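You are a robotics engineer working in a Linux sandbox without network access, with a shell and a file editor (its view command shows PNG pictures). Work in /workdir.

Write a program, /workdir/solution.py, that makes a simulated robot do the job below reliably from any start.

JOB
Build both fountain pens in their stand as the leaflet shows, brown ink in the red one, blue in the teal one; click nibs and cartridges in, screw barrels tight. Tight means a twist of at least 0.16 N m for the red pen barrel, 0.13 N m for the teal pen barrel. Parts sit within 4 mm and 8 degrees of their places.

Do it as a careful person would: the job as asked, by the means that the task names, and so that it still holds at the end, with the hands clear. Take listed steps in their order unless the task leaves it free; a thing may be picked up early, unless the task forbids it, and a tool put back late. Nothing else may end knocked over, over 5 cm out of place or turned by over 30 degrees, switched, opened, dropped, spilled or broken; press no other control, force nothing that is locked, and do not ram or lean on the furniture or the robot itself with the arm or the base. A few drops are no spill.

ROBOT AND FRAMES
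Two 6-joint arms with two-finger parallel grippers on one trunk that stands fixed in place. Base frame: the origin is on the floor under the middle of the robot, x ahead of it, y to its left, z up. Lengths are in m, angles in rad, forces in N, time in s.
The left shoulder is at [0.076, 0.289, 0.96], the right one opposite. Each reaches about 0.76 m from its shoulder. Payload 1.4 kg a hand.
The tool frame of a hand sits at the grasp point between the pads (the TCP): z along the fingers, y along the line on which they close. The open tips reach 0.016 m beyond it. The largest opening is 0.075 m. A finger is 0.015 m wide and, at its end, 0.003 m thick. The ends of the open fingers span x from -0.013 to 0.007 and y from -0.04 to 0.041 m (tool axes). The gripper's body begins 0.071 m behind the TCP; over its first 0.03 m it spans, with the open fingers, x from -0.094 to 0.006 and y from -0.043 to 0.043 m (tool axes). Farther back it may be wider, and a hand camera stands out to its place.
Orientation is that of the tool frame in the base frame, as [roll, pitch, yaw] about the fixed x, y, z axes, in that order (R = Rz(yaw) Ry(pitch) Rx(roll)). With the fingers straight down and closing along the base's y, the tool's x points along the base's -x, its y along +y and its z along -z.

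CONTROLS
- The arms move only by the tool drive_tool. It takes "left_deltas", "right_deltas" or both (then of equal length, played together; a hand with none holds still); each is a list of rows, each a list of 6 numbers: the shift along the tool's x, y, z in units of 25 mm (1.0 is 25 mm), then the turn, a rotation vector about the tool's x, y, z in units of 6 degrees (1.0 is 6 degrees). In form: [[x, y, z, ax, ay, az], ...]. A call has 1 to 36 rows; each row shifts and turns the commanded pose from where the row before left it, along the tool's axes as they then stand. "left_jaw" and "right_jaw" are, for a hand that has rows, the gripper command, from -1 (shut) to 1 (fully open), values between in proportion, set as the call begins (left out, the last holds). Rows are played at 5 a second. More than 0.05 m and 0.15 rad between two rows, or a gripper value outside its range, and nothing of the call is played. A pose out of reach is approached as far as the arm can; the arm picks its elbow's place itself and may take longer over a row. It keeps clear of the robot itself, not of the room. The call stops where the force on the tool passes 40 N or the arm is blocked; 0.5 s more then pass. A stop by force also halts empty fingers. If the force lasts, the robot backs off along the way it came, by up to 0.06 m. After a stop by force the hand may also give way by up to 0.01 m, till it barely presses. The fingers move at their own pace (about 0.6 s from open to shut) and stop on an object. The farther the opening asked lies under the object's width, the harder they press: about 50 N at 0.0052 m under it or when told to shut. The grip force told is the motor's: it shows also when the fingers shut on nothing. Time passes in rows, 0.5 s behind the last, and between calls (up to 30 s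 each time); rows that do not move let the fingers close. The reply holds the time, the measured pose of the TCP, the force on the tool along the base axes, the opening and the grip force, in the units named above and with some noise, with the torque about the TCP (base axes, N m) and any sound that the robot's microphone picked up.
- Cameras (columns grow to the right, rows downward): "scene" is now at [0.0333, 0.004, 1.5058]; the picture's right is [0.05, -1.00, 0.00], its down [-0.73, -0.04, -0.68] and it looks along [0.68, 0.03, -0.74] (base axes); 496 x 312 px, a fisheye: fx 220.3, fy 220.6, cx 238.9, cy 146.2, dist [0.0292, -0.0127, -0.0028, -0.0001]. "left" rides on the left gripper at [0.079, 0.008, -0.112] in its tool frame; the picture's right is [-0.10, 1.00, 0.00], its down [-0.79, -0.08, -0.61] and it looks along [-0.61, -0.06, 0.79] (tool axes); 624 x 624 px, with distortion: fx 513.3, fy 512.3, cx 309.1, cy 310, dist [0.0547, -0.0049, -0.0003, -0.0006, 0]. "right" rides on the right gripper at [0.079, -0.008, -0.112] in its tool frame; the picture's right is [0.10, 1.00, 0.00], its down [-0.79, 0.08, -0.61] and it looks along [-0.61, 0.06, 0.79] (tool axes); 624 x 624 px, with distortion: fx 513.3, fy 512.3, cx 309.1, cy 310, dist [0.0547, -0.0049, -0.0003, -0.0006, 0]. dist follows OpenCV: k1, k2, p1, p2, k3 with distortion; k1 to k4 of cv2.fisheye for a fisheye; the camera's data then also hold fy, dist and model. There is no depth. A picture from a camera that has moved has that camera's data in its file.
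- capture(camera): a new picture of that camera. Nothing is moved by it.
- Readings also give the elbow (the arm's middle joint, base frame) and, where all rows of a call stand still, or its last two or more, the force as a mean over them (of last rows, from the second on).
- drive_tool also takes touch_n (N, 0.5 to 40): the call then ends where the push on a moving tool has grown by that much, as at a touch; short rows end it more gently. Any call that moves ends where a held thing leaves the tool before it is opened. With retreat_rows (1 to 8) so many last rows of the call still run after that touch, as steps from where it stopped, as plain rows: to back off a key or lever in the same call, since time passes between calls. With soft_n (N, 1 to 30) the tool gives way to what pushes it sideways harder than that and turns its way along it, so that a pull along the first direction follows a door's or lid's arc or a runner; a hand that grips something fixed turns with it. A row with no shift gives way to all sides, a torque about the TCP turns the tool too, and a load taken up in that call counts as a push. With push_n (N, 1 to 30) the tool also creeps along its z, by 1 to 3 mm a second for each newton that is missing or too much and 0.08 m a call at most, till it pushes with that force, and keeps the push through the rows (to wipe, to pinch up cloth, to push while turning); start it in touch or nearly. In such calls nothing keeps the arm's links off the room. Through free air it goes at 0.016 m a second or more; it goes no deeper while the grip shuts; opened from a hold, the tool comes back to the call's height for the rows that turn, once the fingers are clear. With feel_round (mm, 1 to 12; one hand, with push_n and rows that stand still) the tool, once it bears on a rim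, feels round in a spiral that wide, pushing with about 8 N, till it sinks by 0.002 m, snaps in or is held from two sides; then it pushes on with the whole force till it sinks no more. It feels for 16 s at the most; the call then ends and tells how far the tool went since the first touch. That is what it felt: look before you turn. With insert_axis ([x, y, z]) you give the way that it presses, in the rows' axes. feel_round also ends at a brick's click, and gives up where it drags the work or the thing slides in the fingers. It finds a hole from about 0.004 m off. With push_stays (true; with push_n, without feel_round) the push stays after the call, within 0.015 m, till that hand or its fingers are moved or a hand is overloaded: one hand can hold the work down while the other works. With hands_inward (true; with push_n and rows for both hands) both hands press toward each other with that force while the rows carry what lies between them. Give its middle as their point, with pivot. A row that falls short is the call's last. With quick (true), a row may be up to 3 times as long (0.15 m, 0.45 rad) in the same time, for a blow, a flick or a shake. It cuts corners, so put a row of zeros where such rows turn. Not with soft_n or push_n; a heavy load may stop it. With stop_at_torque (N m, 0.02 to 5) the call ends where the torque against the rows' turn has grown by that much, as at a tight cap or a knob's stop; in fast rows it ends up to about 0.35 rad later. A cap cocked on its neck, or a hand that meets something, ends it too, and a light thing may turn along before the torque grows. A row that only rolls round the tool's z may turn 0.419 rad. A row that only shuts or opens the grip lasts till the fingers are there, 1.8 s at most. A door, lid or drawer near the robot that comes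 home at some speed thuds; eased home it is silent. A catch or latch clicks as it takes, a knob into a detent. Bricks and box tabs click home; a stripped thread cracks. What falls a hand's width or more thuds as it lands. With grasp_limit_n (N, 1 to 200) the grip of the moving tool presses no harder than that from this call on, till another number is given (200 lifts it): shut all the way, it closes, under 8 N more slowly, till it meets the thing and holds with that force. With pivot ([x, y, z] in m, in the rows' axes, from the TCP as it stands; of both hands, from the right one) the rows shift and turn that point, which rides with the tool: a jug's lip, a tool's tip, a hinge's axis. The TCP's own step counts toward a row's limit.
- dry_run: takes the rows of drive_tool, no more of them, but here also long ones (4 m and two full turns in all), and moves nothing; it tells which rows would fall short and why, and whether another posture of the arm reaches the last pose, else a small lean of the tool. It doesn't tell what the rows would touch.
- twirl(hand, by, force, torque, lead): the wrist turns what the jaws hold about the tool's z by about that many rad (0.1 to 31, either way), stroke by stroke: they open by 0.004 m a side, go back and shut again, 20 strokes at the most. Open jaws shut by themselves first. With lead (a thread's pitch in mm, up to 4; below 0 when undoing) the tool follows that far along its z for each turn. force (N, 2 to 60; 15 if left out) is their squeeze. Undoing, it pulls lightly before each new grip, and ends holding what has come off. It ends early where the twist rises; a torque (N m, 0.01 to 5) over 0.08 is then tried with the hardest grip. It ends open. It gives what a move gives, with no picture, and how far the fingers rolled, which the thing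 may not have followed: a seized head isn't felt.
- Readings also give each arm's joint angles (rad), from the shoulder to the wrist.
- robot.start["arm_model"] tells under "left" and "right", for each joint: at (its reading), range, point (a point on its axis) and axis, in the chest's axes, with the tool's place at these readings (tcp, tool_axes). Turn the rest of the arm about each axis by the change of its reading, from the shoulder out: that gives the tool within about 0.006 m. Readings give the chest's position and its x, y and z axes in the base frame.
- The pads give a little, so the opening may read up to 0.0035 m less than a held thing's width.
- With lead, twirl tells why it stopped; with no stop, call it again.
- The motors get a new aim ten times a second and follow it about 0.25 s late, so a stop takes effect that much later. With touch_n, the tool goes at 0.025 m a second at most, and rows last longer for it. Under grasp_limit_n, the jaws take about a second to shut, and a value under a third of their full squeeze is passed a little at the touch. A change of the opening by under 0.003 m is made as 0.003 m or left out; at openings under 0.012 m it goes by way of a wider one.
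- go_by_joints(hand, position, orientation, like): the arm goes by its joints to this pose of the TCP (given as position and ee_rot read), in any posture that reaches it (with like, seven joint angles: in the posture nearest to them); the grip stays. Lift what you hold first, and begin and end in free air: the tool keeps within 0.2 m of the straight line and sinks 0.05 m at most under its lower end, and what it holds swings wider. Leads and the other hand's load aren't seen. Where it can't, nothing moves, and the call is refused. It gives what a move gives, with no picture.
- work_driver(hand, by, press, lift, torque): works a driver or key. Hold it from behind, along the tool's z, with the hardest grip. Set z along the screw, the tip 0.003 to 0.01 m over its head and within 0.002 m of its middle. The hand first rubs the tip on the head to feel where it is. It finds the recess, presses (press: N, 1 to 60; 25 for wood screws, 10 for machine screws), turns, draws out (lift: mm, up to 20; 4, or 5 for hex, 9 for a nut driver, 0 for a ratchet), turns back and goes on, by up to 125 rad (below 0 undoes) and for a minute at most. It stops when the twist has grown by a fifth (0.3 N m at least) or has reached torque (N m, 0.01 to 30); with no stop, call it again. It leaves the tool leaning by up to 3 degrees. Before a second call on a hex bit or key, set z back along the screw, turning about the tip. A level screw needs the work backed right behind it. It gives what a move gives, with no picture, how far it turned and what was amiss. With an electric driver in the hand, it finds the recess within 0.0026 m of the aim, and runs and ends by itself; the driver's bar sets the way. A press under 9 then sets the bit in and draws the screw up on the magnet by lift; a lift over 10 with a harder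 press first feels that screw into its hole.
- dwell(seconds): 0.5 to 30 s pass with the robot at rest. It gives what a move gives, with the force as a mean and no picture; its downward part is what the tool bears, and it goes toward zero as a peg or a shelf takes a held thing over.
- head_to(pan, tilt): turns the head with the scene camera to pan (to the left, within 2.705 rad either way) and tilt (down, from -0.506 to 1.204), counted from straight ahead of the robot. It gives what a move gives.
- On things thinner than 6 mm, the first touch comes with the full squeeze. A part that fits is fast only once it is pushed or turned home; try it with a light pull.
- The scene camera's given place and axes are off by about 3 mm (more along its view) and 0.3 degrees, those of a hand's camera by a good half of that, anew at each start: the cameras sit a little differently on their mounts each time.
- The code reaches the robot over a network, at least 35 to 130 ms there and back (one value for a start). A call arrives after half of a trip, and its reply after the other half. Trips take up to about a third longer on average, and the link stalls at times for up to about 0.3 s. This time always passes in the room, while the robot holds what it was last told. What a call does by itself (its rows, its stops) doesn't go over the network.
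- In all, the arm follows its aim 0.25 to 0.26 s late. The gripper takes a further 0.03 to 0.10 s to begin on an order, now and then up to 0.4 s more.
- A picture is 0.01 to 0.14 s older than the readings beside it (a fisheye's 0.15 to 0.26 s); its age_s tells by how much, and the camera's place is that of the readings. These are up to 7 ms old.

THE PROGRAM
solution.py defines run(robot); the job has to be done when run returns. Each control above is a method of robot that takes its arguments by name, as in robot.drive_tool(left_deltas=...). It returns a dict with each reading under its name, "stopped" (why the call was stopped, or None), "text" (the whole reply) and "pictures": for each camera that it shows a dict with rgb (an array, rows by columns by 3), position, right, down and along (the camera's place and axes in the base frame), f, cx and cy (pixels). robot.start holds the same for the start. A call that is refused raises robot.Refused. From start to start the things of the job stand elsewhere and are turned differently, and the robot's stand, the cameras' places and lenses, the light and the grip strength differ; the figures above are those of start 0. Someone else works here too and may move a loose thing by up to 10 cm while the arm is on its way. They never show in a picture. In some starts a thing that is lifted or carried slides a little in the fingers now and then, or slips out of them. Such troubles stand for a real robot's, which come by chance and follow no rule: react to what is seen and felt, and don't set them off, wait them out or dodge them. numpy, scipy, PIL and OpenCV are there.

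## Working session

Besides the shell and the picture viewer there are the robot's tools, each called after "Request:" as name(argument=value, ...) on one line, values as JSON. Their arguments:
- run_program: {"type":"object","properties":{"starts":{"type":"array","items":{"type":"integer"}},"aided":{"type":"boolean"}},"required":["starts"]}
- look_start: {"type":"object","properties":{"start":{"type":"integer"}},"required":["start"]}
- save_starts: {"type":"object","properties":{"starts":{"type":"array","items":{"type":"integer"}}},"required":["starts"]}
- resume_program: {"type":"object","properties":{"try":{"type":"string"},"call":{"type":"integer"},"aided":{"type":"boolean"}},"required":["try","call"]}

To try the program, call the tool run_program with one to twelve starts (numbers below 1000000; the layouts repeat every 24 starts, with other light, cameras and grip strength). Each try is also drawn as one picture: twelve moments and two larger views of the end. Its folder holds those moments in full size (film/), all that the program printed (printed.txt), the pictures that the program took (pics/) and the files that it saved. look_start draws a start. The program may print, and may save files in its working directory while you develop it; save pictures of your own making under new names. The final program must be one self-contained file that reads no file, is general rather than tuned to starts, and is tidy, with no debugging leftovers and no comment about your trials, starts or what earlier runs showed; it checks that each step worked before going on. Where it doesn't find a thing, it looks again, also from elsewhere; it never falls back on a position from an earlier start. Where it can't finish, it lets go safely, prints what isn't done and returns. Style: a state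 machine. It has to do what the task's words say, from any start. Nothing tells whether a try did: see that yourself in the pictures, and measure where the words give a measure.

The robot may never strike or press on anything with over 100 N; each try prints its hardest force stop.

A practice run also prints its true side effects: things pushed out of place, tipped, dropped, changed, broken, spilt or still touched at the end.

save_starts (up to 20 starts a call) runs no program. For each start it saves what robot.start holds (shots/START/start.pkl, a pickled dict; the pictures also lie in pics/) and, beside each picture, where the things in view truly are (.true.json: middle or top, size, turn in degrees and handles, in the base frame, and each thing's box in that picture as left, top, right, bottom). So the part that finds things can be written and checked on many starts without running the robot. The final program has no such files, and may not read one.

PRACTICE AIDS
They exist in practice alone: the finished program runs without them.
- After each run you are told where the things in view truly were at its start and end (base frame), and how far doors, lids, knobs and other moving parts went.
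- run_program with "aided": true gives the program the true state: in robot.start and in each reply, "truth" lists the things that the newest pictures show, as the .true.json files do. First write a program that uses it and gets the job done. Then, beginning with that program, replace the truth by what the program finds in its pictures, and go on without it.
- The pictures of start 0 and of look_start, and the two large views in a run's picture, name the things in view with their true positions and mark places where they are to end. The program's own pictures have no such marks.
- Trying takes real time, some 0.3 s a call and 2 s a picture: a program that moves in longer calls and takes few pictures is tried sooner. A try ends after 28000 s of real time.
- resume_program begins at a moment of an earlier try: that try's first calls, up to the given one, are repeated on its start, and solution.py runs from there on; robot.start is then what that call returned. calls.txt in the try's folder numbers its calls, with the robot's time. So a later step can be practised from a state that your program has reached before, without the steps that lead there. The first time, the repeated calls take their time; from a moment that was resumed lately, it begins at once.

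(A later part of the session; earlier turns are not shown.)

```bash
cd /workdir; mkdir -p dev; cat > dev/lay.py <<'E'
import json,pickle
for s in range(24):
    T={}
    for c in ('scene','left','right'):
        for t in json.load(open(f'shots/{s}/pics/000_{c}.true.json'))['things']:
            T[(t['name'],tuple(t['centre']))]=t
    d=pickle.load(open(f'shots/{s}/start.pkl','rb'))
    print('start',s,d['left_position'],d['right_position'],d['head pan, tilt'],d['chest position'])
    for k in sorted(T):
        t=T[k]; print('   ',t['name'].ljust(20),t['centre'],t['size'],t['yaw'],t['tilt'],t['foot_top_z'], {a:b for a,b in t.items() if a not in('name','centre','size','yaw','tilt','foot_top_z','box')})
E
python3 dev/lay.py
```

```text
start 0 [0.3245, 0.0911, 0.966] [0.3469, -0.19, 0.9656] [0.051, 0.826] [-0.0002, 0.0001, 0.9601]
    blue ink cartridge   [0.427, 0.225, 0.793] [0.007, 0.007, 0.038] -23.0 0 [0.774, 0.812] {}
    brown ink cartridge  [0.478, -0.157, 0.793] [0.007, 0.007, 0.038] -11.0 0 [0.774, 0.812] {}
    pen leaflet          [0.724, 0.05, 0.873] [0.42, 0.193, 0.265] -90.0 0 [0.74, 1.005] {}
    pen part holder      [0.45, 0.215, 0.772] [0.19, 0.06, 0.065] -23.0 0 [0.74, 0.805] {}
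    pen part holder      [0.502, -0.162, 0.772] [0.19, 0.06, 0.065] -11.0 0 [0.74, 0.805] {}
    pen stand            [0.574, 0.016, 0.756] [0.16, 0.075, 0.032] -91.0 0 [0.74, 0.772] {}
    red nib section      [0.477, -0.022, 0.748] [0.016, 0.016, 0.062] -153.0 90 [0.738, 0.757] {}
    teal desk pen cap    [0.527, -0.167, 0.794] [0.016, 0.016, 0.06] -11.0 0 [0.764, 0.824] {}
    teal nib section     [0.395, 0.001, 0.748] [0.016, 0.016, 0.062] 10.0 90 [0.74, 0.756] {}
    teal pen barrel      [0.576, -0.176, 0.823] [0.016, 0.016, 0.074] -11.0 0 [0.786, 0.86] {}
start 1 [0.2729, 0.4461, 1.0128] [0.2886, -0.1695, 0.997] [0.496, 1.033] [-0.0001, 0.0, 0.96]
    brown ink cartridge  [0.495, -0.152, 0.793] [0.007, 0.007, 0.038] -13.0 0 [0.774, 0.812] {}
    pen part holder      [0.52, -0.157, 0.772] [0.19, 0.06, 0.065] -13.0 0 [0.74, 0.805] {}
    pen stand            [0.508, 0.034, 0.756] [0.16, 0.075, 0.032] 146.0 0 [0.74, 0.772] {}
    red nib section      [0.61, -0.271, 0.748] [0.016, 0.016, 0.062] -118.0 90 [0.738, 0.758] {}
    red pen barrel       [0.618, 0.168, 0.823] [0.016, 0.016, 0.074] -4.0 0 [0.786, 0.86] {}
    teal desk pen cap    [0.544, -0.163, 0.794] [0.016, 0.016, 0.06] -13.0 0 [0.764, 0.824] {}
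    teal nib section     [0.427, 0.184, 0.748] [0.016, 0.016, 0.062] 74.0 90 [0.74, 0.756] {}
    teal pen barrel      [0.593, -0.175, 0.823] [0.016, 0.016, 0.074] -13.0 0 [0.786, 0.86] {}
start 2 [0.2908, 0.4082, 0.9649] [0.2954, -0.2641, 0.9653] [-0.473, 1.182] [0.0, -0.0, 0.9601]
    blue ink cartridge   [0.439, 0.208, 0.793] [0.007, 0.007, 0.038] -8.0 0 [0.774, 0.812] {}
    brown ink cartridge  [0.422, -0.214, 0.793] [0.007, 0.007, 0.038] -4.0 0 [0.774, 0.812] {}
    pen part holder      [0.447, -0.216, 0.772] [0.19, 0.06, 0.065] -4.0 0 [0.74, 0.805] {}
    pen part holder      [0.463, 0.205, 0.772] [0.19, 0.06, 0.065] -8.0 0 [0.74, 0.805] {}
    pen stand            [0.428, -0.063, 0.756] [0.16, 0.075, 0.032] 155.0 0 [0.74, 0.772] {}
    red desk pen cap     [0.488, 0.201, 0.794] [0.016, 0.016, 0.06] -8.0 0 [0.764, 0.824] {}
    red pen barrel       [0.538, 0.194, 0.823] [0.016, 0.016, 0.074] -8.0 0 [0.786, 0.86] {}
    teal desk pen cap    [0.472, -0.218, 0.794] [0.016, 0.016, 0.06] -4.0 0 [0.764, 0.824] {}
    teal nib section     [0.479, 0.107, 0.748] [0.016, 0.016, 0.062] -48.0 90 [0.74, 0.756] {}
    teal pen barrel      [0.521, -0.222, 0.823] [0.016, 0.016, 0.074] -4.0 0 [0.786, 0.86] {}
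start 3 [0.271, 0.0484, 0.9995] [0.3573, -0.253, 0.9661] [0.37, 1.201] [0.0001, -0.0001, 0.9599]
    blue ink cartridge   [0.319, 0.209, 0.793] [0.007, 0.007, 0.038] -2.0 0 [0.774, 0.812] {}
    brown ink cartridge  [0.327, -0.177, 0.793] [0.007, 0.007, 0.038] 6.0 0 [0.774, 0.812] {}
    pen leaflet          [0.604, 0.02, 0.873] [0.42, 0.193, 0.265] -89.0 0 [0.74, 1.005] {}
    pen part holder      [0.344, 0.208, 0.772] [0.19, 0.06, 0.065] -2.0 0 [0.74, 0.805] {}
    pen part holder      [0.352, -0.175, 0.772] [0.19, 0.06, 0.065] 6.0 0 [0.74, 0.805] {}
    pen stand            [0.38, 0.07, 0.756] [0.16, 0.075, 0.032] -37.0 0 [0.74, 0.772] {}
    red desk pen cap     [0.369, 0.207, 0.794] [0.016, 0.016, 0.06] -2.0 0 [0.764, 0.824] {}
    red nib section      [0.492, -0.282, 0.748] [0.016, 0.016, 0.062] -32.0 90 [0.738, 0.757] {}
    red pen barrel       [0.419, 0.206, 0.823] [0.016, 0.016, 0.074] -2.0 0 [0.786, 0.86] {}
    teal desk pen cap    [0.376, -0.172, 0.794] [0.016, 0.016, 0.06] 6.0 0 [0.764, 0.824] {}
    teal nib section     [0.426, -0.082, 0.748] [0.016, 0.016, 0.062] -70.0 90 [0.74, 0.756] {}
    teal pen barrel      [0.426, -0.166, 0.823] [0.016, 0.016, 0.074] 6.0 0 [0.786, 0.86] {}
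start 4 [0.3229, 0.0945, 0.9678] [0.2828, -0.1767, 1.029] [0.185, 0.873] [0.0, 0.0001, 0.9598]
    brown ink cartridge  [0.43, -0.127, 0.793] [0.007, 0.007, 0.038] 15.0 0 [0.774, 0.812] {}
    pen leaflet          [0.715, -0.003, 0.873] [0.42, 0.193, 0.265] -87.0 0 [0.74, 1.005] {}
    pen part holder      [0.455, -0.12, 0.772] [0.19, 0.06, 0.065] 15.0 0 [0.74, 0.805] {}
    pen part holder      [0.49, 0.252, 0.772] [0.19, 0.06, 0.065] 6.0 0 [0.74, 0.805] {}
    pen stand            [0.464, 0.006, 0.756] [0.16, 0.075, 0.032] 178.0 0 [0.74, 0.772] {}
    red nib section      [0.519, 0.118, 0.748] [0.016, 0.016, 0.062] -18.0 90 [0.74, 0.756] {}
    red pen barrel       [0.565, 0.259, 0.823] [0.016, 0.016, 0.074] 6.0 0 [0.786, 0.86] {}
    teal desk pen cap    [0.479, -0.114, 0.794] [0.016, 0.016, 0.06] 15.0 0 [0.764, 0.824] {}
    teal nib section     [0.432, 0.144, 0.748] [0.016, 0.016, 0.062] -127.0 90 [0.74, 0.756] {}
    teal pen barrel      [0.527, -0.1, 0.823] [0.016, 0.016, 0.074] 15.0 0 [0.786, 0.86] {}
start 5 [0.2917, 0.4149, 0.9621] [0.3223, -0.229, 1.0086] [-0.108, 0.639] [-0.0001, -0.0001, 0.9601]
    blue ink cartridge   [0.454, 0.228, 0.793] [0.007, 0.007, 0.038] -10.0 0 [0.774, 0.812] {}
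    brown ink cartridge  [0.475, -0.194, 0.793] [0.007, 0.007, 0.038] -10.0 0 [0.774, 0.812] {}
    pen part holder      [0.479, 0.224, 0.772] [0.19, 0.06, 0.065] -10.0 0 [0.74, 0.805] {}
    pen part holder      [0.5, -0.198, 0.772] [0.19, 0.06, 0.065] -10.0 0 [0.74, 0.805] {}
    pen stand            [0.492, -0.068, 0.756] [0.16, 0.075, 0.032] 176.0 0 [0.74, 0.772] {}
    red desk pen cap     [0.504, 0.22, 0.794] [0.016, 0.016, 0.06] -10.0 0 [0.764, 0.824] {}
    red nib section      [0.565, 0.127, 0.748] [0.016, 0.016, 0.062] 31.0 90 [0.74, 0.756] {}
    red pen barrel       [0.553, 0.211, 0.823] [0.016, 0.016, 0.074] -10.0 0 [0.786, 0.86] {}
    teal desk pen cap    [0.524, -0.202, 0.794] [0.016, 0.016, 0.06] -10.0 0 [0.764, 0.824] {}
    teal nib section     [0.584, 0.034, 0.748] [0.016, 0.016, 0.062] -73.0 90 [0.74, 0.756] {}
    teal pen barrel      [0.574, -0.21, 0.823] [0.016, 0.016, 0.074] -10.0 0 [0.786, 0.86] {}
start 6 [0.3171, 0.1031, 0.9674] [0.2926, -0.1551, 0.9912] [0.262, 1.201] [-0.0001, -0.0, 0.96]
    blue ink cartridge   [0.41, 0.221, 0.793] [0.007, 0.007, 0.038] 1.0 0 [0.774, 0.812] {}
    brown ink cartridge  [0.397, -0.21, 0.793] [0.007, 0.007, 0.038] -6.0 0 [0.774, 0.812] {}
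    pen leaflet          [0.662, 0.023, 0.873] [0.42, 0.193, 0.265] -95.0 0 [0.74, 1.005] {}
    pen part holder      [0.422, -0.212, 0.772] [0.19, 0.06, 0.065] -6.0 0 [0.74, 0.805] {}
    pen part holder      [0.435, 0.221, 0.772] [0.19, 0.06, 0.065] 1.0 0 [0.74, 0.805] {}
    pen stand            [0.434, 0.026, 0.756] [0.16, 0.075, 0.032] -172.0 0 [0.74, 0.772] {}
    red desk pen cap     [0.46, 0.222, 0.794] [0.016, 0.016, 0.06] 1.0 0 [0.764, 0.824] {}
    red nib section      [0.4, -0.077, 0.748] [0.016, 0.016, 0.062] 94.0 90 [0.738, 0.757] {}
    teal desk pen cap    [0.447, -0.215, 0.794] [0.016, 0.016, 0.06] -6.0 0 [0.764, 0.824] {}
    teal nib section     [0.443, 0.135, 0.748] [0.016, 0.016, 0.062] 156.0 90 [0.74, 0.756] {}
    teal pen barrel      [0.496, -0.22, 0.823] [0.016, 0.016, 0.074] -6.0 0 [0.786, 0.86] {}
start 7 [0.2627, 0.464, 0.9617] [0.3153, -0.1021, 0.9662] [0.192, 0.88] [-0.0001, -0.0, 0.96]
    brown ink cartridge  [0.401, -0.143, 0.793] [0.007, 0.007, 0.038] -11.0 0 [0.774, 0.812] {}
    pen leaflet          [0.674, 0.078, 0.873] [0.42, 0.193, 0.265] -90.0 0 [0.74, 1.005] {}
    pen part holder      [0.4, 0.223, 0.772] [0.19, 0.06, 0.065] 1.0 0 [0.74, 0.805] {}
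    pen part holder      [0.426, -0.148, 0.772] [0.19, 0.06, 0.065] -11.0 0 [0.74, 0.805] {}
    pen stand            [0.455, 0.096, 0.756] [0.16, 0.075, 0.032] -27.0 0 [0.74, 0.772] {}
    red desk pen cap     [0.425, 0.224, 0.794] [0.016, 0.016, 0.06] 1.0 0 [0.764, 0.824] {}
    red nib section      [0.406, -0.009, 0.748] [0.016, 0.016, 0.062] 126.0 90 [0.737, 0.759] {}
    red pen barrel       [0.475, 0.225, 0.823] [0.016, 0.016, 0.074] 1.0 0 [0.786, 0.86] {}
    teal desk pen cap    [0.45, -0.153, 0.794] [0.016, 0.016, 0.06] -11.0 0 [0.764, 0.824] {}
    teal nib section     [0.533, 0.308, 0.748] [0.016, 0.016, 0.062] 90.0 90 [0.74, 0.756] {}
    teal pen barrel      [0.499, -0.162, 0.823] [0.016, 0.016, 0.074] -11.0 0 [0.786, 0.86] {}
start 8 [0.2883, 0.4206, 0.9634] [0.2754, -0.1878, 1.0193] [0.209, 0.972] [-0.0002, 0.0, 0.9599]
    blue ink cartridge   [0.388, 0.22, 0.793] [0.007, 0.007, 0.038] 6.0 0 [0.774, 0.812] {}
    brown ink cartridge  [0.42, -0.176, 0.793] [0.007, 0.007, 0.038] 3.0 0 [0.774, 0.812] {}
    pen part holder      [0.413, 0.223, 0.772] [0.19, 0.06, 0.065] 6.0 0 [0.74, 0.805] {}
    pen part holder      [0.445, -0.175, 0.772] [0.19, 0.06, 0.065] 3.0 0 [0.74, 0.805] {}
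    pen stand            [0.446, 0.04, 0.756] [0.16, 0.075, 0.032] 136.0 0 [0.74, 0.772] {}
    red desk pen cap     [0.438, 0.226, 0.794] [0.016, 0.016, 0.06] 6.0 0 [0.764, 0.824] {}
    red nib section      [0.458, -0.257, 0.748] [0.016, 0.016, 0.062] -102.0 90 [0.738, 0.757] {}
    red pen barrel       [0.488, 0.231, 0.823] [0.016, 0.016, 0.074] 6.0 0 [0.786, 0.86] {}
    teal desk pen cap    [0.47, -0.173, 0.794] [0.016, 0.016, 0.06] 3.0 0 [0.764, 0.824] {}
    teal nib section     [0.321, -0.089, 0.748] [0.016, 0.016, 0.062] -120.0 90 [0.74, 0.756] {}
    teal pen barrel      [0.52, -0.171, 0.823] [0.016, 0.016, 0.074] 3.0 0 [0.786, 0.86] {}
start 9 [0.2584, 0.475, 1.0199] [0.2987, -0.1456, 1.0028] [0.129, 0.794] [-0.0, 0.0003, 0.9598]
    blue ink cartridge   [0.412, 0.293, 0.793] [0.007, 0.007, 0.038] -2.0 0 [0.774, 0.812] {}
    brown ink cartridge  [0.368, -0.126, 0.793] [0.007, 0.007, 0.038] -2.0 0 [0.774, 0.812] {}
    pen part holder      [0.393, -0.126, 0.772] [0.19, 0.06, 0.065] -2.0 0 [0.74, 0.805] {}
    pen part holder      [0.437, 0.292, 0.772] [0.19, 0.06, 0.065] -2.0 0 [0.74, 0.805] {}
    pen stand            [0.445, 0.063, 0.756] [0.16, 0.075, 0.032] 30.0 0 [0.74, 0.772] {}
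    red nib section      [0.366, 0.192, 0.748] [0.016, 0.016, 0.062] 125.0 90 [0.738, 0.757] {}
    red pen barrel       [0.512, 0.29, 0.823] [0.016, 0.016, 0.074] -2.0 0 [0.786, 0.86] {}
    teal desk pen cap    [0.418, -0.127, 0.794] [0.016, 0.016, 0.06] -2.0 0 [0.764, 0.824] {}
    teal nib section     [0.352, 0.371, 0.748] [0.016, 0.016, 0.062] 150.0 90 [0.74, 0.756] {}
    teal pen barrel      [0.468, -0.129, 0.823] [0.016, 0.016, 0.074] -2.0 0 [0.786, 0.86] {}
start 10 [0.2727, 0.4459, 1.0064] [0.2463, -0.4747, 0.9634] [0.358, 0.641] [-0.0001, 0.0001, 0.96]
    blue ink cartridge   [0.444, 0.237, 0.793] [0.007, 0.007, 0.038] 21.0 0 [0.774, 0.812] {}
    pen part holder      [0.467, 0.246, 0.772] [0.19, 0.06, 0.065] 21.0 0 [0.74, 0.805] {}
    pen stand            [0.532, 0.01, 0.756] [0.16, 0.075, 0.032] -83.0 0 [0.74, 0.772] {}
    red pen barrel       [0.537, 0.273, 0.823] [0.016, 0.016, 0.074] 21.0 0 [0.786, 0.86] {}
    teal desk pen cap    [0.538, -0.129, 0.794] [0.016, 0.016, 0.06] -2.0 0 [0.764, 0.824] {}
    teal nib section     [0.425, 0.121, 0.748] [0.016, 0.016, 0.062] -103.0 90 [0.74, 0.756] {}
    teal pen barrel      [0.588, -0.131, 0.823] [0.016, 0.016, 0.074] -2.0 0 [0.786, 0.86] {}
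start 11 [0.2754, 0.4468, 0.9629] [0.2822, -0.1766, 1.0147] [0.56, 0.941] [0.0, -0.0001, 0.96]
    brown ink cartridge  [0.405, -0.066, 0.793] [0.007, 0.007, 0.038] -43.0 0 [0.774, 0.812] {}
    pen part holder      [0.423, -0.084, 0.772] [0.19, 0.06, 0.065] -43.0 0 [0.74, 0.805] {}
    pen stand            [0.578, 0.021, 0.756] [0.16, 0.075, 0.032] 47.0 0 [0.74, 0.772] {}
    red nib section      [0.494, 0.112, 0.748] [0.016, 0.016, 0.062] 128.0 90 [0.738, 0.757] {}
    red pen barrel       [0.72, 0.168, 0.823] [0.016, 0.016, 0.074] -25.0 0 [0.786, 0.86] {}
    teal desk pen cap    [0.441, -0.101, 0.794] [0.016, 0.016, 0.06] -43.0 0 [0.764, 0.824] {}
    teal nib section     [0.446, 0.007, 0.748] [0.016, 0.016, 0.062] 16.0 90 [0.74, 0.756] {}
    teal pen barrel      [0.478, -0.135, 0.823] [0.016, 0.016, 0.074] -43.0 0 [0.786, 0.86] {}
start 12 [0.2607, 0.0967, 1.0131] [0.3041, -0.1364, 0.9664] [-0.232, 1.035] [-0.0001, 0.0001, 0.96]
    blue ink cartridge   [0.337, 0.223, 0.793] [0.007, 0.007, 0.038] 8.0 0 [0.774, 0.812] {}
    brown ink cartridge  [0.351, -0.14, 0.793] [0.007, 0.007, 0.038] 9.0 0 [0.774, 0.812] {}
    pen leaflet          [0.62, 0.079, 0.873] [0.42, 0.193, 0.265] -91.0 0 [0.74, 1.005] {}
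    pen part holder      [0.362, 0.226, 0.772] [0.19, 0.06, 0.065] 8.0 0 [0.74, 0.805] {}
    pen part holder      [0.376, -0.136, 0.772] [0.19, 0.06, 0.065] 9.0 0 [0.74, 0.805] {}
    pen stand            [0.399, 0.052, 0.756] [0.16, 0.075, 0.032] 131.0 0 [0.74, 0.772] {}
    red desk pen cap     [0.387, 0.23, 0.794] [0.016, 0.016, 0.06] 8.0 0 [0.764, 0.824] {}
    red nib section      [0.552, -0.168, 0.748] [0.016, 0.016, 0.062] -75.0 90 [0.738, 0.757] {}
    red pen barrel       [0.436, 0.237, 0.823] [0.016, 0.016, 0.074] 8.0 0 [0.786, 0.86] {}
    teal desk pen cap    [0.401, -0.131, 0.794] [0.016, 0.016, 0.06] 9.0 0 [0.764, 0.824] {}
    teal nib section     [0.427, 0.309, 0.748] [0.016, 0.016, 0.062] -18.0 90 [0.74, 0.756] {}
    teal pen barrel      [0.45, -0.123, 0.823] [0.016, 0.016, 0.074] 9.0 0 [0.786, 0.86] {}
start 13 [0.2939, 0.4091, 0.9646] [0.309, -0.2493, 1.0209] [-0.396, 1.187] [-0.0, -0.0, 0.96]
    brown ink cartridge  [0.498, -0.219, 0.793] [0.007, 0.007, 0.038] 7.0 0 [0.774, 0.812] {}
    pen part holder      [0.523, -0.216, 0.772] [0.19, 0.06, 0.065] 7.0 0 [0.74, 0.805] {}
    pen part holder      [0.525, 0.178, 0.772] [0.19, 0.06, 0.065] -20.0 0 [0.74, 0.805] {}
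    pen stand            [0.483, -0.077, 0.756] [0.16, 0.075, 0.032] -21.0 0 [0.74, 0.772] {}
    red nib section      [0.635, -0.209, 0.748] [0.016, 0.016, 0.062] -7.0 90 [0.737, 0.759] {}
    red pen barrel       [0.595, 0.152, 0.823] [0.016, 0.016, 0.074] -20.0 0 [0.786, 0.86] {}
    teal desk pen cap    [0.548, -0.213, 0.794] [0.016, 0.016, 0.06] 7.0 0 [0.764, 0.824] {}
    teal nib section     [0.542, 0.049, 0.748] [0.016, 0.016, 0.062] 98.0 90 [0.74, 0.756] {}
    teal pen barrel      [0.597, -0.207, 0.823] [0.016, 0.016, 0.074] 7.0 0 [0.786, 0.86] {}
start 14 [0.3107, 0.1184, 0.9672] [0.3054, -0.1311, 0.9665] [-0.286, 1.201] [-0.0001, 0.0001, 0.96]
    blue ink cartridge   [0.328, 0.23, 0.793] [0.007, 0.007, 0.038] -11.0 0 [0.774, 0.812] {}
    brown ink cartridge  [0.388, -0.166, 0.793] [0.007, 0.007, 0.038] -11.0 0 [0.774, 0.812] {}
    pen leaflet          [0.626, 0.06, 0.873] [0.42, 0.193, 0.265] -91.0 0 [0.74, 1.005] {}
    pen part holder      [0.352, 0.225, 0.772] [0.19, 0.06, 0.065] -11.0 0 [0.74, 0.805] {}
    pen part holder      [0.412, -0.171, 0.772] [0.19, 0.06, 0.065] -11.0 0 [0.74, 0.805] {}
    pen stand            [0.36, 0.112, 0.756] [0.16, 0.075, 0.032] 174.0 0 [0.74, 0.772] {}
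    red desk pen cap     [0.377, 0.221, 0.794] [0.016, 0.016, 0.06] -11.0 0 [0.764, 0.824] {}
    red nib section      [0.394, -0.065, 0.748] [0.016, 0.016, 0.062] -73.0 90 [0.738, 0.757] {}
    red pen barrel       [0.426, 0.211, 0.823] [0.016, 0.016, 0.074] -11.0 0 [0.786, 0.86] {}
    teal desk pen cap    [0.437, -0.176, 0.794] [0.016, 0.016, 0.06] -11.0 0 [0.764, 0.824] {}
    teal nib section     [0.487, 0.305, 0.748] [0.016, 0.016, 0.062] -7.0 90 [0.74, 0.756] {}
    teal pen barrel      [0.486, -0.186, 0.823] [0.016, 0.016, 0.074] -11.0 0 [0.786, 0.86] {}
start 15 [0.283, 0.424, 0.9627] [0.313, -0.2438, 1.0038] [-0.284, 1.031] [-0.0001, 0.0, 0.9601]
    blue ink cartridge   [0.431, 0.222, 0.793] [0.007, 0.007, 0.038] -9.0 0 [0.774, 0.812] {}
    brown ink cartridge  [0.467, -0.18, 0.793] [0.007, 0.007, 0.038] 3.0 0 [0.774, 0.812] {}
    pen part holder      [0.456, 0.218, 0.772] [0.19, 0.06, 0.065] -9.0 0 [0.74, 0.805] {}
    pen part holder      [0.492, -0.179, 0.772] [0.19, 0.06, 0.065] 3.0 0 [0.74, 0.805] {}
    pen stand            [0.567, -0.034, 0.756] [0.16, 0.075, 0.032] -94.0 0 [0.74, 0.772] {}
    red desk pen cap     [0.48, 0.214, 0.794] [0.016, 0.016, 0.06] -9.0 0 [0.764, 0.824] {}
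    red nib section      [0.433, -0.061, 0.748] [0.016, 0.016, 0.062] 171.0 90 [0.738, 0.757] {}
    red pen barrel       [0.53, 0.206, 0.823] [0.016, 0.016, 0.074] -9.0 0 [0.786, 0.86] {}
    teal desk pen cap    [0.517, -0.177, 0.794] [0.016, 0.016, 0.06] 3.0 0 [0.764, 0.824] {}
    teal nib section     [0.442, 0.047, 0.748] [0.016, 0.016, 0.062] 45.0 90 [0.74, 0.756] {}
    teal pen barrel      [0.567, -0.175, 0.823] [0.016, 0.016, 0.074] 3.0 0 [0.786, 0.86] {}
start 16 [0.3084, 0.1236, 0.9662] [0.3012, -0.1421, 0.966] [0.691, 0.96] [0.0001, -0.0001, 0.9599]
    blue ink cartridge   [0.401, 0.297, 0.793] [0.007, 0.007, 0.038] -15.0 0 [0.774, 0.812] {}
    brown ink cartridge  [0.373, -0.122, 0.793] [0.007, 0.007, 0.038] 4.0 0 [0.774, 0.812] {}
    pen leaflet          [0.674, 0.1, 0.873] [0.42, 0.193, 0.265] -90.0 0 [0.74, 1.005] {}
    pen part holder      [0.398, -0.12, 0.772] [0.19, 0.06, 0.065] 4.0 0 [0.74, 0.805] {}
    pen part holder      [0.425, 0.29, 0.772] [0.19, 0.06, 0.065] -15.0 0 [0.74, 0.805] {}
    pen stand            [0.405, 0.037, 0.756] [0.16, 0.075, 0.032] 43.0 0 [0.74, 0.772] {}
    red desk pen cap     [0.45, 0.284, 0.794] [0.016, 0.016, 0.06] -15.0 0 [0.764, 0.824] {}
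    red nib section      [0.641, -0.152, 0.748] [0.016, 0.016, 0.062] -109.0 90 [0.738, 0.757] {}
    red pen barrel       [0.498, 0.27, 0.823] [0.016, 0.016, 0.074] -15.0 0 [0.786, 0.86] {}
    teal desk pen cap    [0.423, -0.119, 0.794] [0.016, 0.016, 0.06] 4.0 0 [0.764, 0.824] {}
    teal nib section     [0.521, 0.169, 0.748] [0.016, 0.016, 0.062] 38.0 90 [0.74, 0.756] {}
    teal pen barrel      [0.473, -0.116, 0.823] [0.016, 0.016, 0.074] 4.0 0 [0.786, 0.86] {}
start 17 [0.2617, 0.4654, 1.0169] [0.3011, -0.1442, 1.0061] [-0.347, 1.08] [-0.0001, 0.0, 0.9601]
    brown ink cartridge  [0.488, -0.115, 0.793] [0.007, 0.007, 0.038] 30.0 0 [0.774, 0.812] {}
    pen part holder      [0.499, 0.274, 0.772] [0.19, 0.06, 0.065] -10.0 0 [0.74, 0.805] {}
    pen part holder      [0.51, -0.103, 0.772] [0.19, 0.06, 0.065] 30.0 0 [0.74, 0.805] {}
    pen stand            [0.543, 0.092, 0.756] [0.16, 0.075, 0.032] 78.0 0 [0.74, 0.772] {}
    red desk pen cap     [0.524, 0.269, 0.794] [0.016, 0.016, 0.06] -10.0 0 [0.764, 0.824] {}
    red nib section      [0.457, 0.025, 0.748] [0.016, 0.016, 0.062] -170.0 90 [0.738, 0.757] {}
    red pen barrel       [0.573, 0.26, 0.823] [0.016, 0.016, 0.074] -10.0 0 [0.786, 0.86] {}
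    teal desk pen cap    [0.531, -0.091, 0.794] [0.016, 0.016, 0.06] 30.0 0 [0.764, 0.824] {}
    teal nib section     [0.411, 0.114, 0.748] [0.016, 0.016, 0.062] 47.0 90 [0.74, 0.756] {}
    teal pen barrel      [0.575, -0.066, 0.823] [0.016, 0.016, 0.074] 30.0 0 [0.786, 0.86] {}
start 18 [0.3006, 0.3947, 0.9639] [0.3179, -0.2802, 1.0245] [0.232, 1.011] [-0.0, 0.0002, 0.96]
    blue ink cartridge   [0.422, 0.218, 0.793] [0.007, 0.007, 0.038] -3.0 0 [0.774, 0.812] {}
    brown ink cartridge  [0.373, -0.222, 0.793] [0.007, 0.007, 0.038] 0.0 0 [0.774, 0.812] {}
    pen part holder      [0.398, -0.222, 0.772] [0.19, 0.06, 0.065] 0.0 0 [0.74, 0.805] {}
    pen part holder      [0.447, 0.217, 0.772] [0.19, 0.06, 0.065] -3.0 0 [0.74, 0.805] {}
    pen stand            [0.413, -0.08, 0.756] [0.16, 0.075, 0.032] -34.0 0 [0.74, 0.772] {}
    red nib section      [0.476, 0.047, 0.748] [0.016, 0.016, 0.062] 163.0 90 [0.738, 0.757] {}
    red pen barrel       [0.522, 0.213, 0.823] [0.016, 0.016, 0.074] -3.0 0 [0.786, 0.86] {}
    teal desk pen cap    [0.423, -0.222, 0.794] [0.016, 0.016, 0.06] 0.0 0 [0.764, 0.824] {}
    teal pen barrel      [0.473, -0.223, 0.823] [0.016, 0.016, 0.074] 0.0 0 [0.786, 0.86] {}
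start 19 [0.3149, 0.1098, 0.9672] [0.2964, -0.1498, 1.0104] [0.295, 0.911] [-0.0002, -0.0001, 0.9599]
    blue ink cartridge   [0.474, 0.31, 0.793] [0.007, 0.007, 0.038] 11.0 0 [0.774, 0.812] {}
    brown ink cartridge  [0.434, -0.128, 0.793] [0.007, 0.007, 0.038] 6.0 0 [0.774, 0.812] {}
    pen leaflet          [0.724, 0.1, 0.873] [0.42, 0.193, 0.265] -90.0 0 [0.74, 1.005] {}
    pen part holder      [0.459, -0.125, 0.772] [0.19, 0.06, 0.065] 6.0 0 [0.74, 0.805] {}
    pen part holder      [0.499, 0.315, 0.772] [0.19, 0.06, 0.065] 11.0 0 [0.74, 0.805] {}
    pen stand            [0.45, 0.055, 0.756] [0.16, 0.075, 0.032] 77.0 0 [0.74, 0.772] {}
    red desk pen cap     [0.523, 0.32, 0.794] [0.016, 0.016, 0.06] 11.0 0 [0.764, 0.824] {}
    red nib section      [0.625, -0.132, 0.748] [0.016, 0.016, 0.062] -178.0 90 [0.74, 0.756] {}
    teal desk pen cap    [0.484, -0.123, 0.794] [0.016, 0.016, 0.06] 6.0 0 [0.764, 0.824] {}
    teal nib section     [0.584, 0.066, 0.748] [0.016, 0.016, 0.062] 67.0 90 [0.74, 0.756] {}
    teal pen barrel      [0.533, -0.117, 0.823] [0.016, 0.016, 0.074] 6.0 0 [0.786, 0.86] {}
start 20 [0.2878, 0.4149, 0.9944] [0.2855, -0.1697, 1.0119] [0.394, 1.201] [-0.0, -0.0, 0.96]
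    blue ink cartridge   [0.436, 0.21, 0.793] [0.007, 0.007, 0.038] 1.0 0 [0.774, 0.812] {}
    brown ink cartridge  [0.405, -0.224, 0.793] [0.007, 0.007, 0.038] 1.0 0 [0.774, 0.812] {}
    pen part holder      [0.43, -0.223, 0.772] [0.19, 0.06, 0.065] 1.0 0 [0.74, 0.805] {}
    pen part holder      [0.461, 0.211, 0.772] [0.19, 0.06, 0.065] 1.0 0 [0.74, 0.805] {}
    pen stand            [0.446, -0.022, 0.756] [0.16, 0.075, 0.032] 90.0 0 [0.74, 0.772] {}
    red nib section      [0.316, -0.06, 0.748] [0.016, 0.016, 0.062] -145.0 90 [0.738, 0.757] {}
    red pen barrel       [0.536, 0.212, 0.823] [0.016, 0.016, 0.074] 1.0 0 [0.786, 0.86] {}
    teal desk pen cap    [0.455, -0.223, 0.794] [0.016, 0.016, 0.06] 1.0 0 [0.764, 0.824] {}
    teal nib section     [0.4, 0.125, 0.748] [0.016, 0.016, 0.062] -150.0 90 [0.74, 0.756] {}
    teal pen barrel      [0.505, -0.223, 0.823] [0.016, 0.016, 0.074] 1.0 0 [0.786, 0.86] {}
start 21 [0.2865, 0.4212, 0.9631] [0.3153, -0.2374, 1.0157] [-0.178, 1.201] [0.0, -0.0001, 0.96]
    blue ink cartridge   [0.423, 0.231, 0.793] [0.007, 0.007, 0.038] -2.0 0 [0.774, 0.812] {}
    brown ink cartridge  [0.392, -0.203, 0.793] [0.007, 0.007, 0.038] -2.0 0 [0.774, 0.812] {}
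    pen leaflet          [0.647, -0.041, 0.873] [0.42, 0.193, 0.265] -96.0 0 [0.74, 1.005] {}
    pen part holder      [0.417, -0.203, 0.772] [0.19, 0.06, 0.065] -2.0 0 [0.74, 0.805] {}
    pen part holder      [0.448, 0.23, 0.772] [0.19, 0.06, 0.065] -2.0 0 [0.74, 0.805] {}
    pen stand            [0.444, 0.015, 0.756] [0.16, 0.075, 0.032] -98.0 0 [0.74, 0.772] {}
    red nib section      [0.424, -0.118, 0.748] [0.016, 0.016, 0.062] 139.0 90 [0.738, 0.757] {}
    red pen barrel       [0.523, 0.227, 0.823] [0.016, 0.016, 0.074] -2.0 0 [0.786, 0.86] {}
    teal desk pen cap    [0.442, -0.204, 0.794] [0.016, 0.016, 0.06] -2.0 0 [0.764, 0.824] {}
    teal pen barrel      [0.492, -0.206, 0.823] [0.016, 0.016, 0.074] -2.0 0 [0.786, 0.86] {}
start 22 [0.3493, 0.1952, 0.9669] [0.2977, -0.1476, 1.0057] [0.012, 0.791] [-0.0, -0.0002, 0.9601]
    blue ink cartridge   [0.451, 0.21, 0.793] [0.007, 0.007, 0.038] 1.0 0 [0.774, 0.812] {}
    brown ink cartridge  [0.471, -0.15, 0.793] [0.007, 0.007, 0.038] 3.0 0 [0.774, 0.812] {}
    pen leaflet          [0.728, 0.074, 0.873] [0.42, 0.193, 0.265] -91.0 0 [0.74, 1.005] {}
    pen part holder      [0.476, 0.211, 0.772] [0.19, 0.06, 0.065] 1.0 0 [0.74, 0.805] {}
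    pen part holder      [0.496, -0.149, 0.772] [0.19, 0.06, 0.065] 3.0 0 [0.74, 0.805] {}
    pen stand            [0.481, 0.07, 0.756] [0.16, 0.075, 0.032] 63.0 0 [0.74, 0.772] {}
    red desk pen cap     [0.501, 0.211, 0.794] [0.016, 0.016, 0.06] 1.0 0 [0.764, 0.824] {}
    red nib section      [0.351, -0.106, 0.748] [0.016, 0.016, 0.062] 138.0 90 [0.737, 0.759] {}
    red pen barrel       [0.551, 0.211, 0.823] [0.016, 0.016, 0.074] 1.0 0 [0.786, 0.86] {}
    teal desk pen cap    [0.521, -0.148, 0.794] [0.016, 0.016, 0.06] 3.0 0 [0.764, 0.824] {}
    teal nib section     [0.52, 0.316, 0.748] [0.016, 0.016, 0.062] -78.0 90 [0.74, 0.756] {}
    teal pen barrel      [0.57, -0.146, 0.823] [0.016, 0.016, 0.074] 3.0 0 [0.786, 0.86] {}
start 23 [0.2677, 0.0658, 0.9667] [0.2956, -0.1554, 1.0242] [-0.438, 1.201] [0.0001, 0.0001, 0.96]
    blue ink cartridge   [0.371, 0.241, 0.793] [0.007, 0.007, 0.038] 1.0 0 [0.774, 0.812] {}
    brown ink cartridge  [0.349, -0.161, 0.793] [0.007, 0.007, 0.038] -8.0 0 [0.774, 0.812] {}
    pen leaflet          [0.624, 0.0, 0.873] [0.42, 0.193, 0.265] -90.0 0 [0.74, 1.005] {}
    pen part holder      [0.373, -0.164, 0.772] [0.19, 0.06, 0.065] -8.0 0 [0.74, 0.805] {}
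    pen part holder      [0.396, 0.241, 0.772] [0.19, 0.06, 0.065] 1.0 0 [0.74, 0.805] {}
    pen stand            [0.364, -0.018, 0.756] [0.16, 0.075, 0.032] 177.0 0 [0.74, 0.772] {}
    red desk pen cap     [0.421, 0.241, 0.794] [0.016, 0.016, 0.06] 1.0 0 [0.764, 0.824] {}
    red nib section      [0.503, -0.199, 0.748] [0.016, 0.016, 0.062] -20.0 90 [0.738, 0.757] {}
    red pen barrel       [0.471, 0.242, 0.823] [0.016, 0.016, 0.074] 1.0 0 [0.786, 0.86] {}
    teal desk pen cap    [0.398, -0.168, 0.794] [0.016, 0.016, 0.06] -8.0 0 [0.764, 0.824] {}
    teal nib section     [0.355, 0.133, 0.748] [0.016, 0.016, 0.062] 173.0 90 [0.74, 0.756] {}
    teal pen barrel      [0.448, -0.175, 0.823] [0.016, 0.016, 0.074] -8.0 0 [0.786, 0.86] {}
```

```bash
cd /workdir; python3 -c "
import cv2,numpy as np
ims=[cv2.imread(f'shots/{s}/pics/000_scene.png') for s in range(12)]
print([i.shape for i in ims])
cv2.imwrite('dev/m.png',np.vstack([np.hstack(ims[i*3:i*3+3]) for i in range(4)]))
"
```

```text
[(312, 496, 3), (312, 496, 3), (312, 496, 3), (312, 496, 3), (312, 496, 3), (312, 496, 3), (312, 496, 3), (312, 496, 3), (312, 496, 3), (312, 496, 3), (312, 496, 3), (312, 496, 3)]
```

View /workdir/dev/m.png

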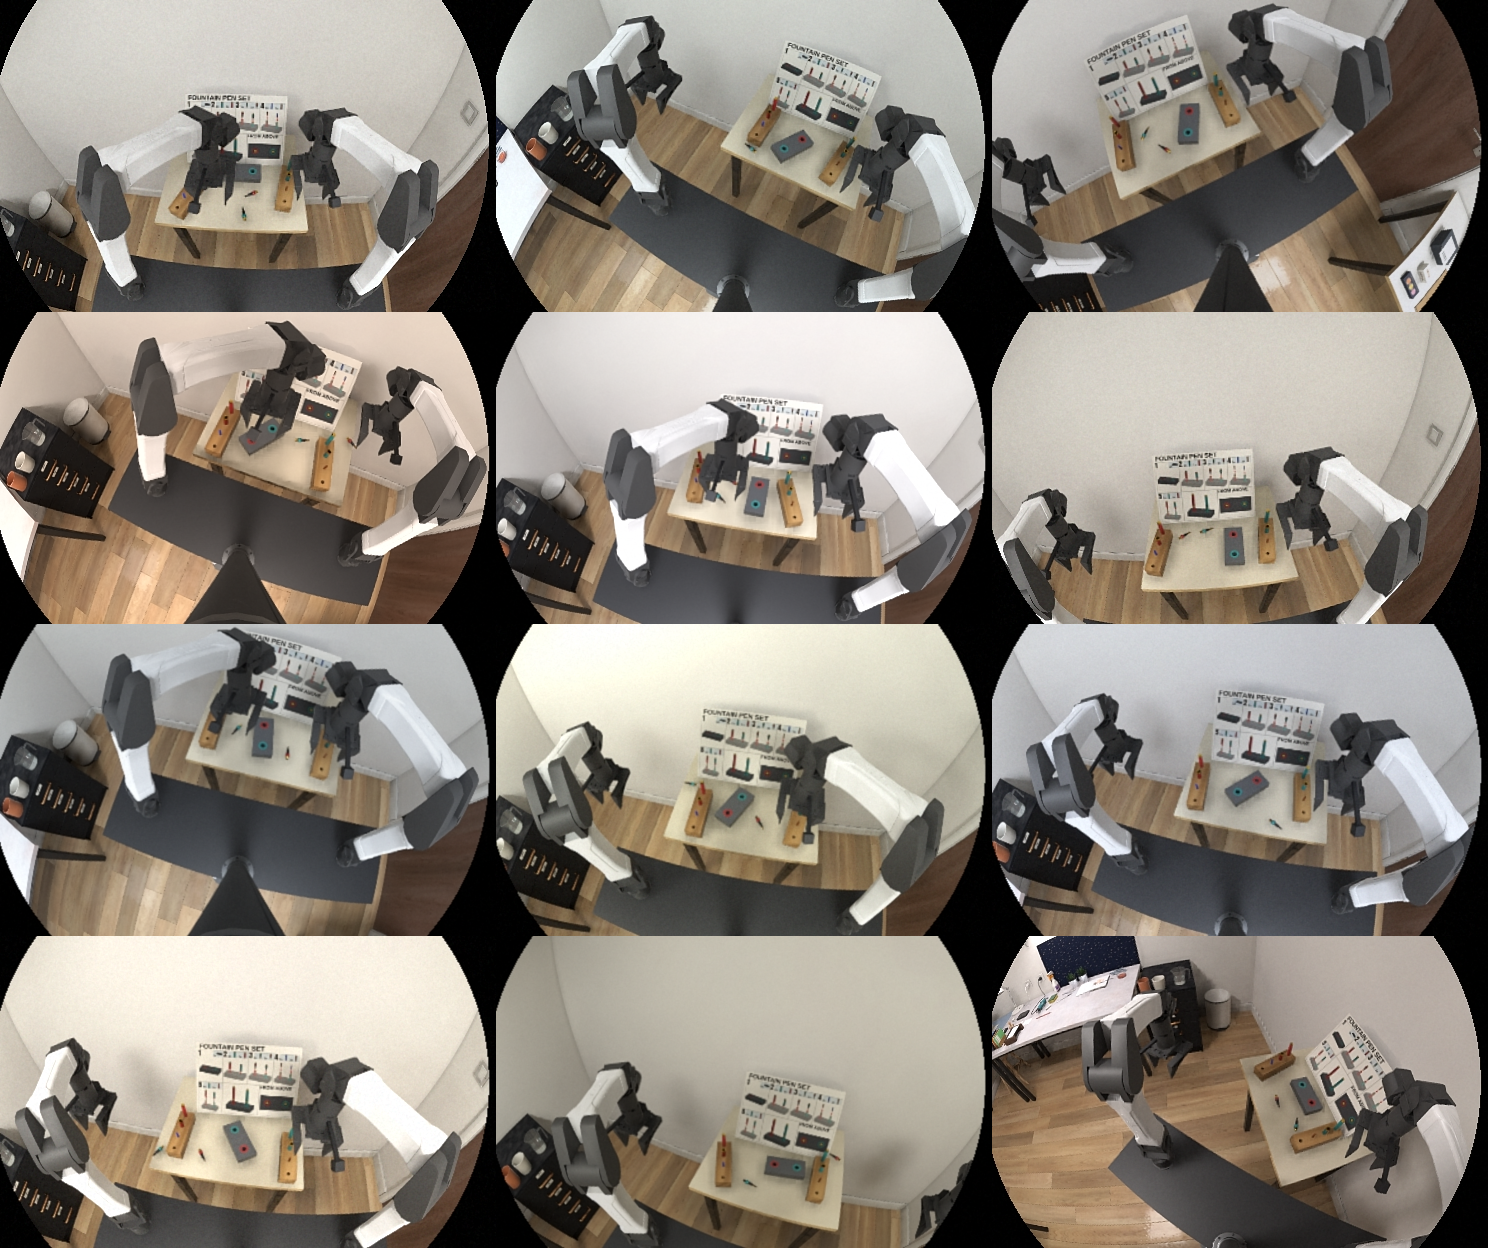

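```bash
cd /workdir; cat > solution.py <<'E'
import numpy as np, pickle
from scipy.spatial.transform import Rotation as Rot
def pose(r,h):
    return np.array(r[h+'_position']), Rot.from_euler('xyz', r[h+'_ee_rot']).as_matrix()
def rows_to(p,R,p1,R1,step=0.03,ang=0.12):
    rv=Rot.from_matrix(R.T@R1).as_rotvec()
    n=int(max(1,np.ceil(np.linalg.norm(p1-p)/step),np.ceil(np.linalg.norm(rv)/ang)))
    out=[];Rc=R.copy()
    for i in range(n):
        out.append(list(Rc.T@(p1-p)/n/0.025)+list(rv/n/np.radians(6)))
        Rc=Rc@Rot.from_rotvec(rv/n).as_matrix()
    return [[float(x) for x in r] for r in out]
DOWN=np.diag([-1.,1,-1])
def run(robot):
    r=robot.start
    def go(h,p1,R1):
        nonlocal r
        p,R=pose(r,h)
        r=robot.drive_tool(**{h+'_deltas':rows_to(p,R,np.array(p1),R1)})
        p,R=pose(r,h)
        print(h,'err',np.round(p-p1,4),np.round(np.degrees(Rot.from_matrix(R1.T@R).as_rotvec()),2), r['stopped'], list(r['pictures']))
        return r
    go('right',[0.28,-0.4,1.0],DOWN)
    print(r['text']); print(r.keys())
    for i in range(3):
        r=robot.drive_tool(right_deltas=[[0]*6]); print(r['right_position'],r['right_ee_rot'],r['t'])
    R=Rot.from_euler('y',-12,degrees=True).as_matrix()@DOWN
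    for y in (0.16,0.03,-0.08):
        go('left',[0.50,y,1.03],R)
        r2=robot.capture(camera='left')
    print(r2['text'], r2.keys())
    go('left',[0.40,0.02,0.98],R)
    r2=robot.capture(camera='left')
    go('left',[0.28,0.4,1.0],DOWN)
    r=robot.head_to(pan=0,tilt=0.9)
    r2=robot.capture(camera='scene')
    print(robot.dry_run(left_deltas=[[0,0,1,0,0,0]]))
E
```

```text
(no output)
```

Request:
run_program(starts=[0], aided=true)

```text
start 0: the program ran to its end; ended at 14 s after 16 calls; force stops 0; side effects: none; picture: runs/004_start0/film.png
truly, at the start (base frame, m): pen stand middle [0.574, 0.016, 0.756], turned -91.0 degrees; teal desk pen cap middle [0.527, -0.167, 0.794], turned -11.0 degrees; red nib section middle [0.477, -0.022, 0.748], turned -153.0 degrees; brown ink cartridge middle [0.478, -0.157, 0.793], turned -11.0 degrees; teal nib section middle [0.395, 0.001, 0.748], turned 10.0 degrees; blue ink cartridge middle [0.427, 0.225, 0.793], turned -23.0 degrees; teal pen barrel middle [0.576, -0.176, 0.823], turned -11.0 degrees; pen part holder middle [0.502, -0.162, 0.772], turned -11.0 degrees; pen part holder middle [0.45, 0.215, 0.772], turned -23.0 degrees; pen leaflet middle [0.724, 0.05, 0.873], turned -90.0 degrees
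truly, at the end (base frame, m): pen stand middle [0.574, 0.016, 0.756], turned -91.0 degrees; red desk pen cap middle [0.473, 0.205, 0.794], turned -23.0 degrees; teal desk pen cap middle [0.527, -0.167, 0.794], turned -11.0 degrees; red nib section middle [0.477, -0.022, 0.748], turned -153.0 degrees; brown ink cartridge middle [0.478, -0.157, 0.793], turned -11.0 degrees; red pen barrel middle [0.519, 0.186, 0.823], turned -23.0 degrees; teal nib section middle [0.395, 0.001, 0.748], turned 10.0 degrees; teal pen barrel middle [0.576, -0.176, 0.823], turned -11.0 degrees; pen part holder middle [0.45, 0.215, 0.772], turned -23.0 degrees; pen part holder middle [0.502, -0.162, 0.772], turned -11.0 degrees
rot', 'left_ft_force', 'left_torque', 'left_finger_gap', 'left_grasp_force', 'left_joint angles', 'left_elbow', 'right_position', 'right_ee_rot', 'right_ft_force', 'right_torque', 'right_finger_gap', 'right_grasp_force', 'right_joint angles', 'right_elbow', "right joints allow a turn about the tool's z of", 'chest position', 'chest axes', 'head pan, tilt', 'truth', 'pictures'])
[0.2837, -0.4011, 0.9915] [3.138, -0.012, 3.136] 3.0
[0.2837, -0.4011, 0.9916] [3.138, -0.012, 3.136] 3.7
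[0.2838, -0.4012, 0.9917] [3.138, -0.012, 3.136] 4.5
left err [-0.0595 -0.0279 -0.018 ] [ 1.47  2.08 -0.91] None []
left err [-0.0596  0.101  -0.0177] [ 1.34  2.48 -0.4 ] None []
left err [-0.0596  0.2056 -0.0201] [1.08 2.49 0.35] None []
taken dict_keys(['stopped', 'text', 'taken', 'truth', 'pictures'])
left err [-0.0061  0.0031 -0.0016] [-0.37  2.02  1.51] None []
left err [ 0.0023 -0.0038 -0.0096] [-1.35 -1.79 -3.55] None []
{'stopped': None, 'text': 'every row is in reach', 'every row is in reach': '', 'truth': [{'name': 'pen stand', 'centre': [0.574, 0.016, 0.756], 'size': [0.16, 0.075, 0.032], 'yaw': -91.0, 'tilt': 0, 'foot_top_z': [0.74, 0.772]}, {'name': 'red desk pen cap', 'centre': [0.473, 0.205, 0.794], 'size': [0.016, 0.016, 0.06], 'yaw': -23.0, 'tilt': 0, 'foot_top_z': [0.764, 0.824]}, {'name': 'teal desk pen cap', 'centre': [0.527, -0.167, 0.794], 'size': [0.016, 0.016, 0.06], 'yaw': -11.0, 'tilt': 0, 'foot_top_z': [0.764, 0.824]}, {'name': 'red nib section', 'centre': [0.477, -0.022, 0.748], 'size': [0.016, 0.016, 0.062], 'yaw': -153.0, 'tilt': 90, 'foot_top_z': [0.738, 0.757]}, {'name': 'brown ink cartridge', 'centre': [0.478, -0.157, 0.793], 'size': [0.007, 0.007, 0.038], 'yaw': -11.0, 'tilt': 0, 'foot_top_z': [0.774, 0.812]}, {'name': 'red pen barrel', 'centre': [0.519, 0.186, 0.823], 'size': [0.016, 0.016, 0.074], 'yaw': -23.0, 'tilt': 0, 'foot_top_z': [0.786, 0.86]}, {'name': 'teal nib section', 'centre': [0.395, 0.001, 0.748], 'size': [0.016, 0.016, 0.062], 'yaw': 10.0, 'tilt': 90, 'foot_top_z': [0.74, 0.756]}, {'name': 'teal pen barrel', 'centre': [0.576, -0.176, 0.823], 'size': [0.016, 0.016, 0.074], 'yaw': -11.0, 'tilt': 0, 'foot_top_z': [0.786, 0.86]}, {'name': 'pen part holder', 'centre': [0.45, 0.215, 0.772], 'size': [0.19, 0.06, 0.065], 'yaw':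 -23.0, 'tilt': 0, 'foot_top_z': [0.74, 0.805]}, {'name': 'pen part holder', 'centre': [0.502, -0.162, 0.772], 'size': [0.19, 0.06, 0.065], 'yaw': -11.0, 'tilt': 0, 'foot_top_z': [0.74, 0.805]}], 'pictures': {}}
```

```bash
cd /workdir/runs/004_start0; ls . pics film; cat printed.txt | cut -c1-400| head -40; cat calls.txt | cut -c1-300
```

```text
.:
calls.txt
film
film.png
pics
printed.txt
solution.py

film:
00_0s.png
01_0s.png
02_6s.png
03_6s.png
04_6s.png
05_13s.png
06_13s.png
07_14s.png
08_14s.png
09_14s.png
10_14s.png
11_14s.png

pics:
000_left.json
000_left.png
000_right.json
000_right.png
000_scene.json
000_scene.png
007_left.json
007_left.png
009_left.json
009_left.png
011_left.json
011_left.png
013_left.json
013_left.png
017_scene.json
017_scene.png
right err [ 0.0046 -0.0002 -0.0086] [-0.1   0.63  1.47] None []
t: 2.2
left_position: [0.3248, 0.0913, 0.9659]
left_ee_rot: [3.134, 0.017, 3.133]
left_ft_force: [-0.3, -0.1, 0.7]
left_torque: [-0.01, -0.02, -0.01]
left_finger_gap: 0.0749
left_grasp_force: 0.0
left_joint angles: [0.602, 0.382, 0.0, 1.422, 1.328, 1.587, 0.593]
left_elbow: [0.157, 0.2329, 1.2051]
right_position: [0.2846, -0.4002, 0.9914]
right_ee_rot: [3.14, -0.011, 3.116]
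right_ft_force: [1.6, 0.5, -1.7]
right_torque: [-0.03, -0.15, -0.06]
right_finger_gap: 0.0749
right_grasp_force: 0.1
right_joint angles: [-0.36, 0.066, 0.0, 1.714, 1.372, 1.573, -0.333]
right_elbow: [0.0948, -0.3129, 1.223]
right joints allow a turn about the tool's z of: [2.618, -1.745]
chest position: [-0.0002, 0.0001, 0.9601]
chest axes: [[1.0, 0.0, 0.0], [0.0, 1.0, 0.0], [0.0, 0.0, 1.0]]
head pan, tilt: [0.051, 0.826]
dict_keys(['stopped', 'text', 't', 'left_position', 'left_ee_rot', 'left_ft_force', 'left_torque', 'left_finger_gap', 'left_grasp_force', 'left_joint angles', 'left_elbow', 'right_position', 'right_ee_rot', 'right_ft_force', 'right_torque', 'right_finger_gap', 'right_grasp_force', 'right_joint angles', 'right_elbow', "right joints allow a turn about the tool's z of", 'chest position', 'chest axes'
[0.2837, -0.4011, 0.9915] [3.138, -0.012, 3.136] 3.0
[0.2837, -0.4011, 0.9916] [3.138, -0.012, 3.136] 3.7
[0.2838, -0.4012, 0.9917] [3.138, -0.012, 3.136] 4.5
left err [-0.0595 -0.0279 -0.018 ] [ 1.47  2.08 -0.91] None []
left err [-0.0596  0.101  -0.0177] [ 1.34  2.48 -0.4 ] None []
left err [-0.0596  0.2056 -0.0201] [1.08 2.49 0.35] None []
taken dict_keys(['stopped', 'text', 'taken', 'truth', 'pictures'])
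left err [-0.0061  0.0031 -0.0016] [-0.37  2.02  1.51] None []
left err [ 0.0023 -0.0038 -0.0096] [-1.35 -1.79 -3.55] None []
{'stopped': None, 'text': 'every row is in reach', 'every row is in reach': '', 'truth': [{'name': 'pen stand', 'centre': [0.574, 0.016, 0.756], 'size': [0.16, 0.075, 0.032], 'yaw': -91.0, 'tilt': 0, 'foot_top_z': [0.74, 0.772]}, {'name': 'red desk pen cap', 'centre': [0.473, 0.205, 0.794], 'size': [0.016, 0.016, 0.06], 'yaw': -23.0, 'tilt': 0, 'foot_top_z': [0.764, 0.824]}, {'name': 'teal desk pe
1 2.2 s drive_tool
2 3.0 s drive_tool
3 3.7 s drive_tool
4 4.5 s drive_tool
5 6.1 s drive_tool
6 6.1 s capture
7 6.9 s drive_tool
8 7.0 s capture
9 7.8 s drive_tool
10 7.8 s capture
11 9.2 s drive_tool
12 9.3 s capture
13 12.7 s drive_tool
14 13.8 s head_to
15 13.8 s capture
16 13.9 s dry_run
```

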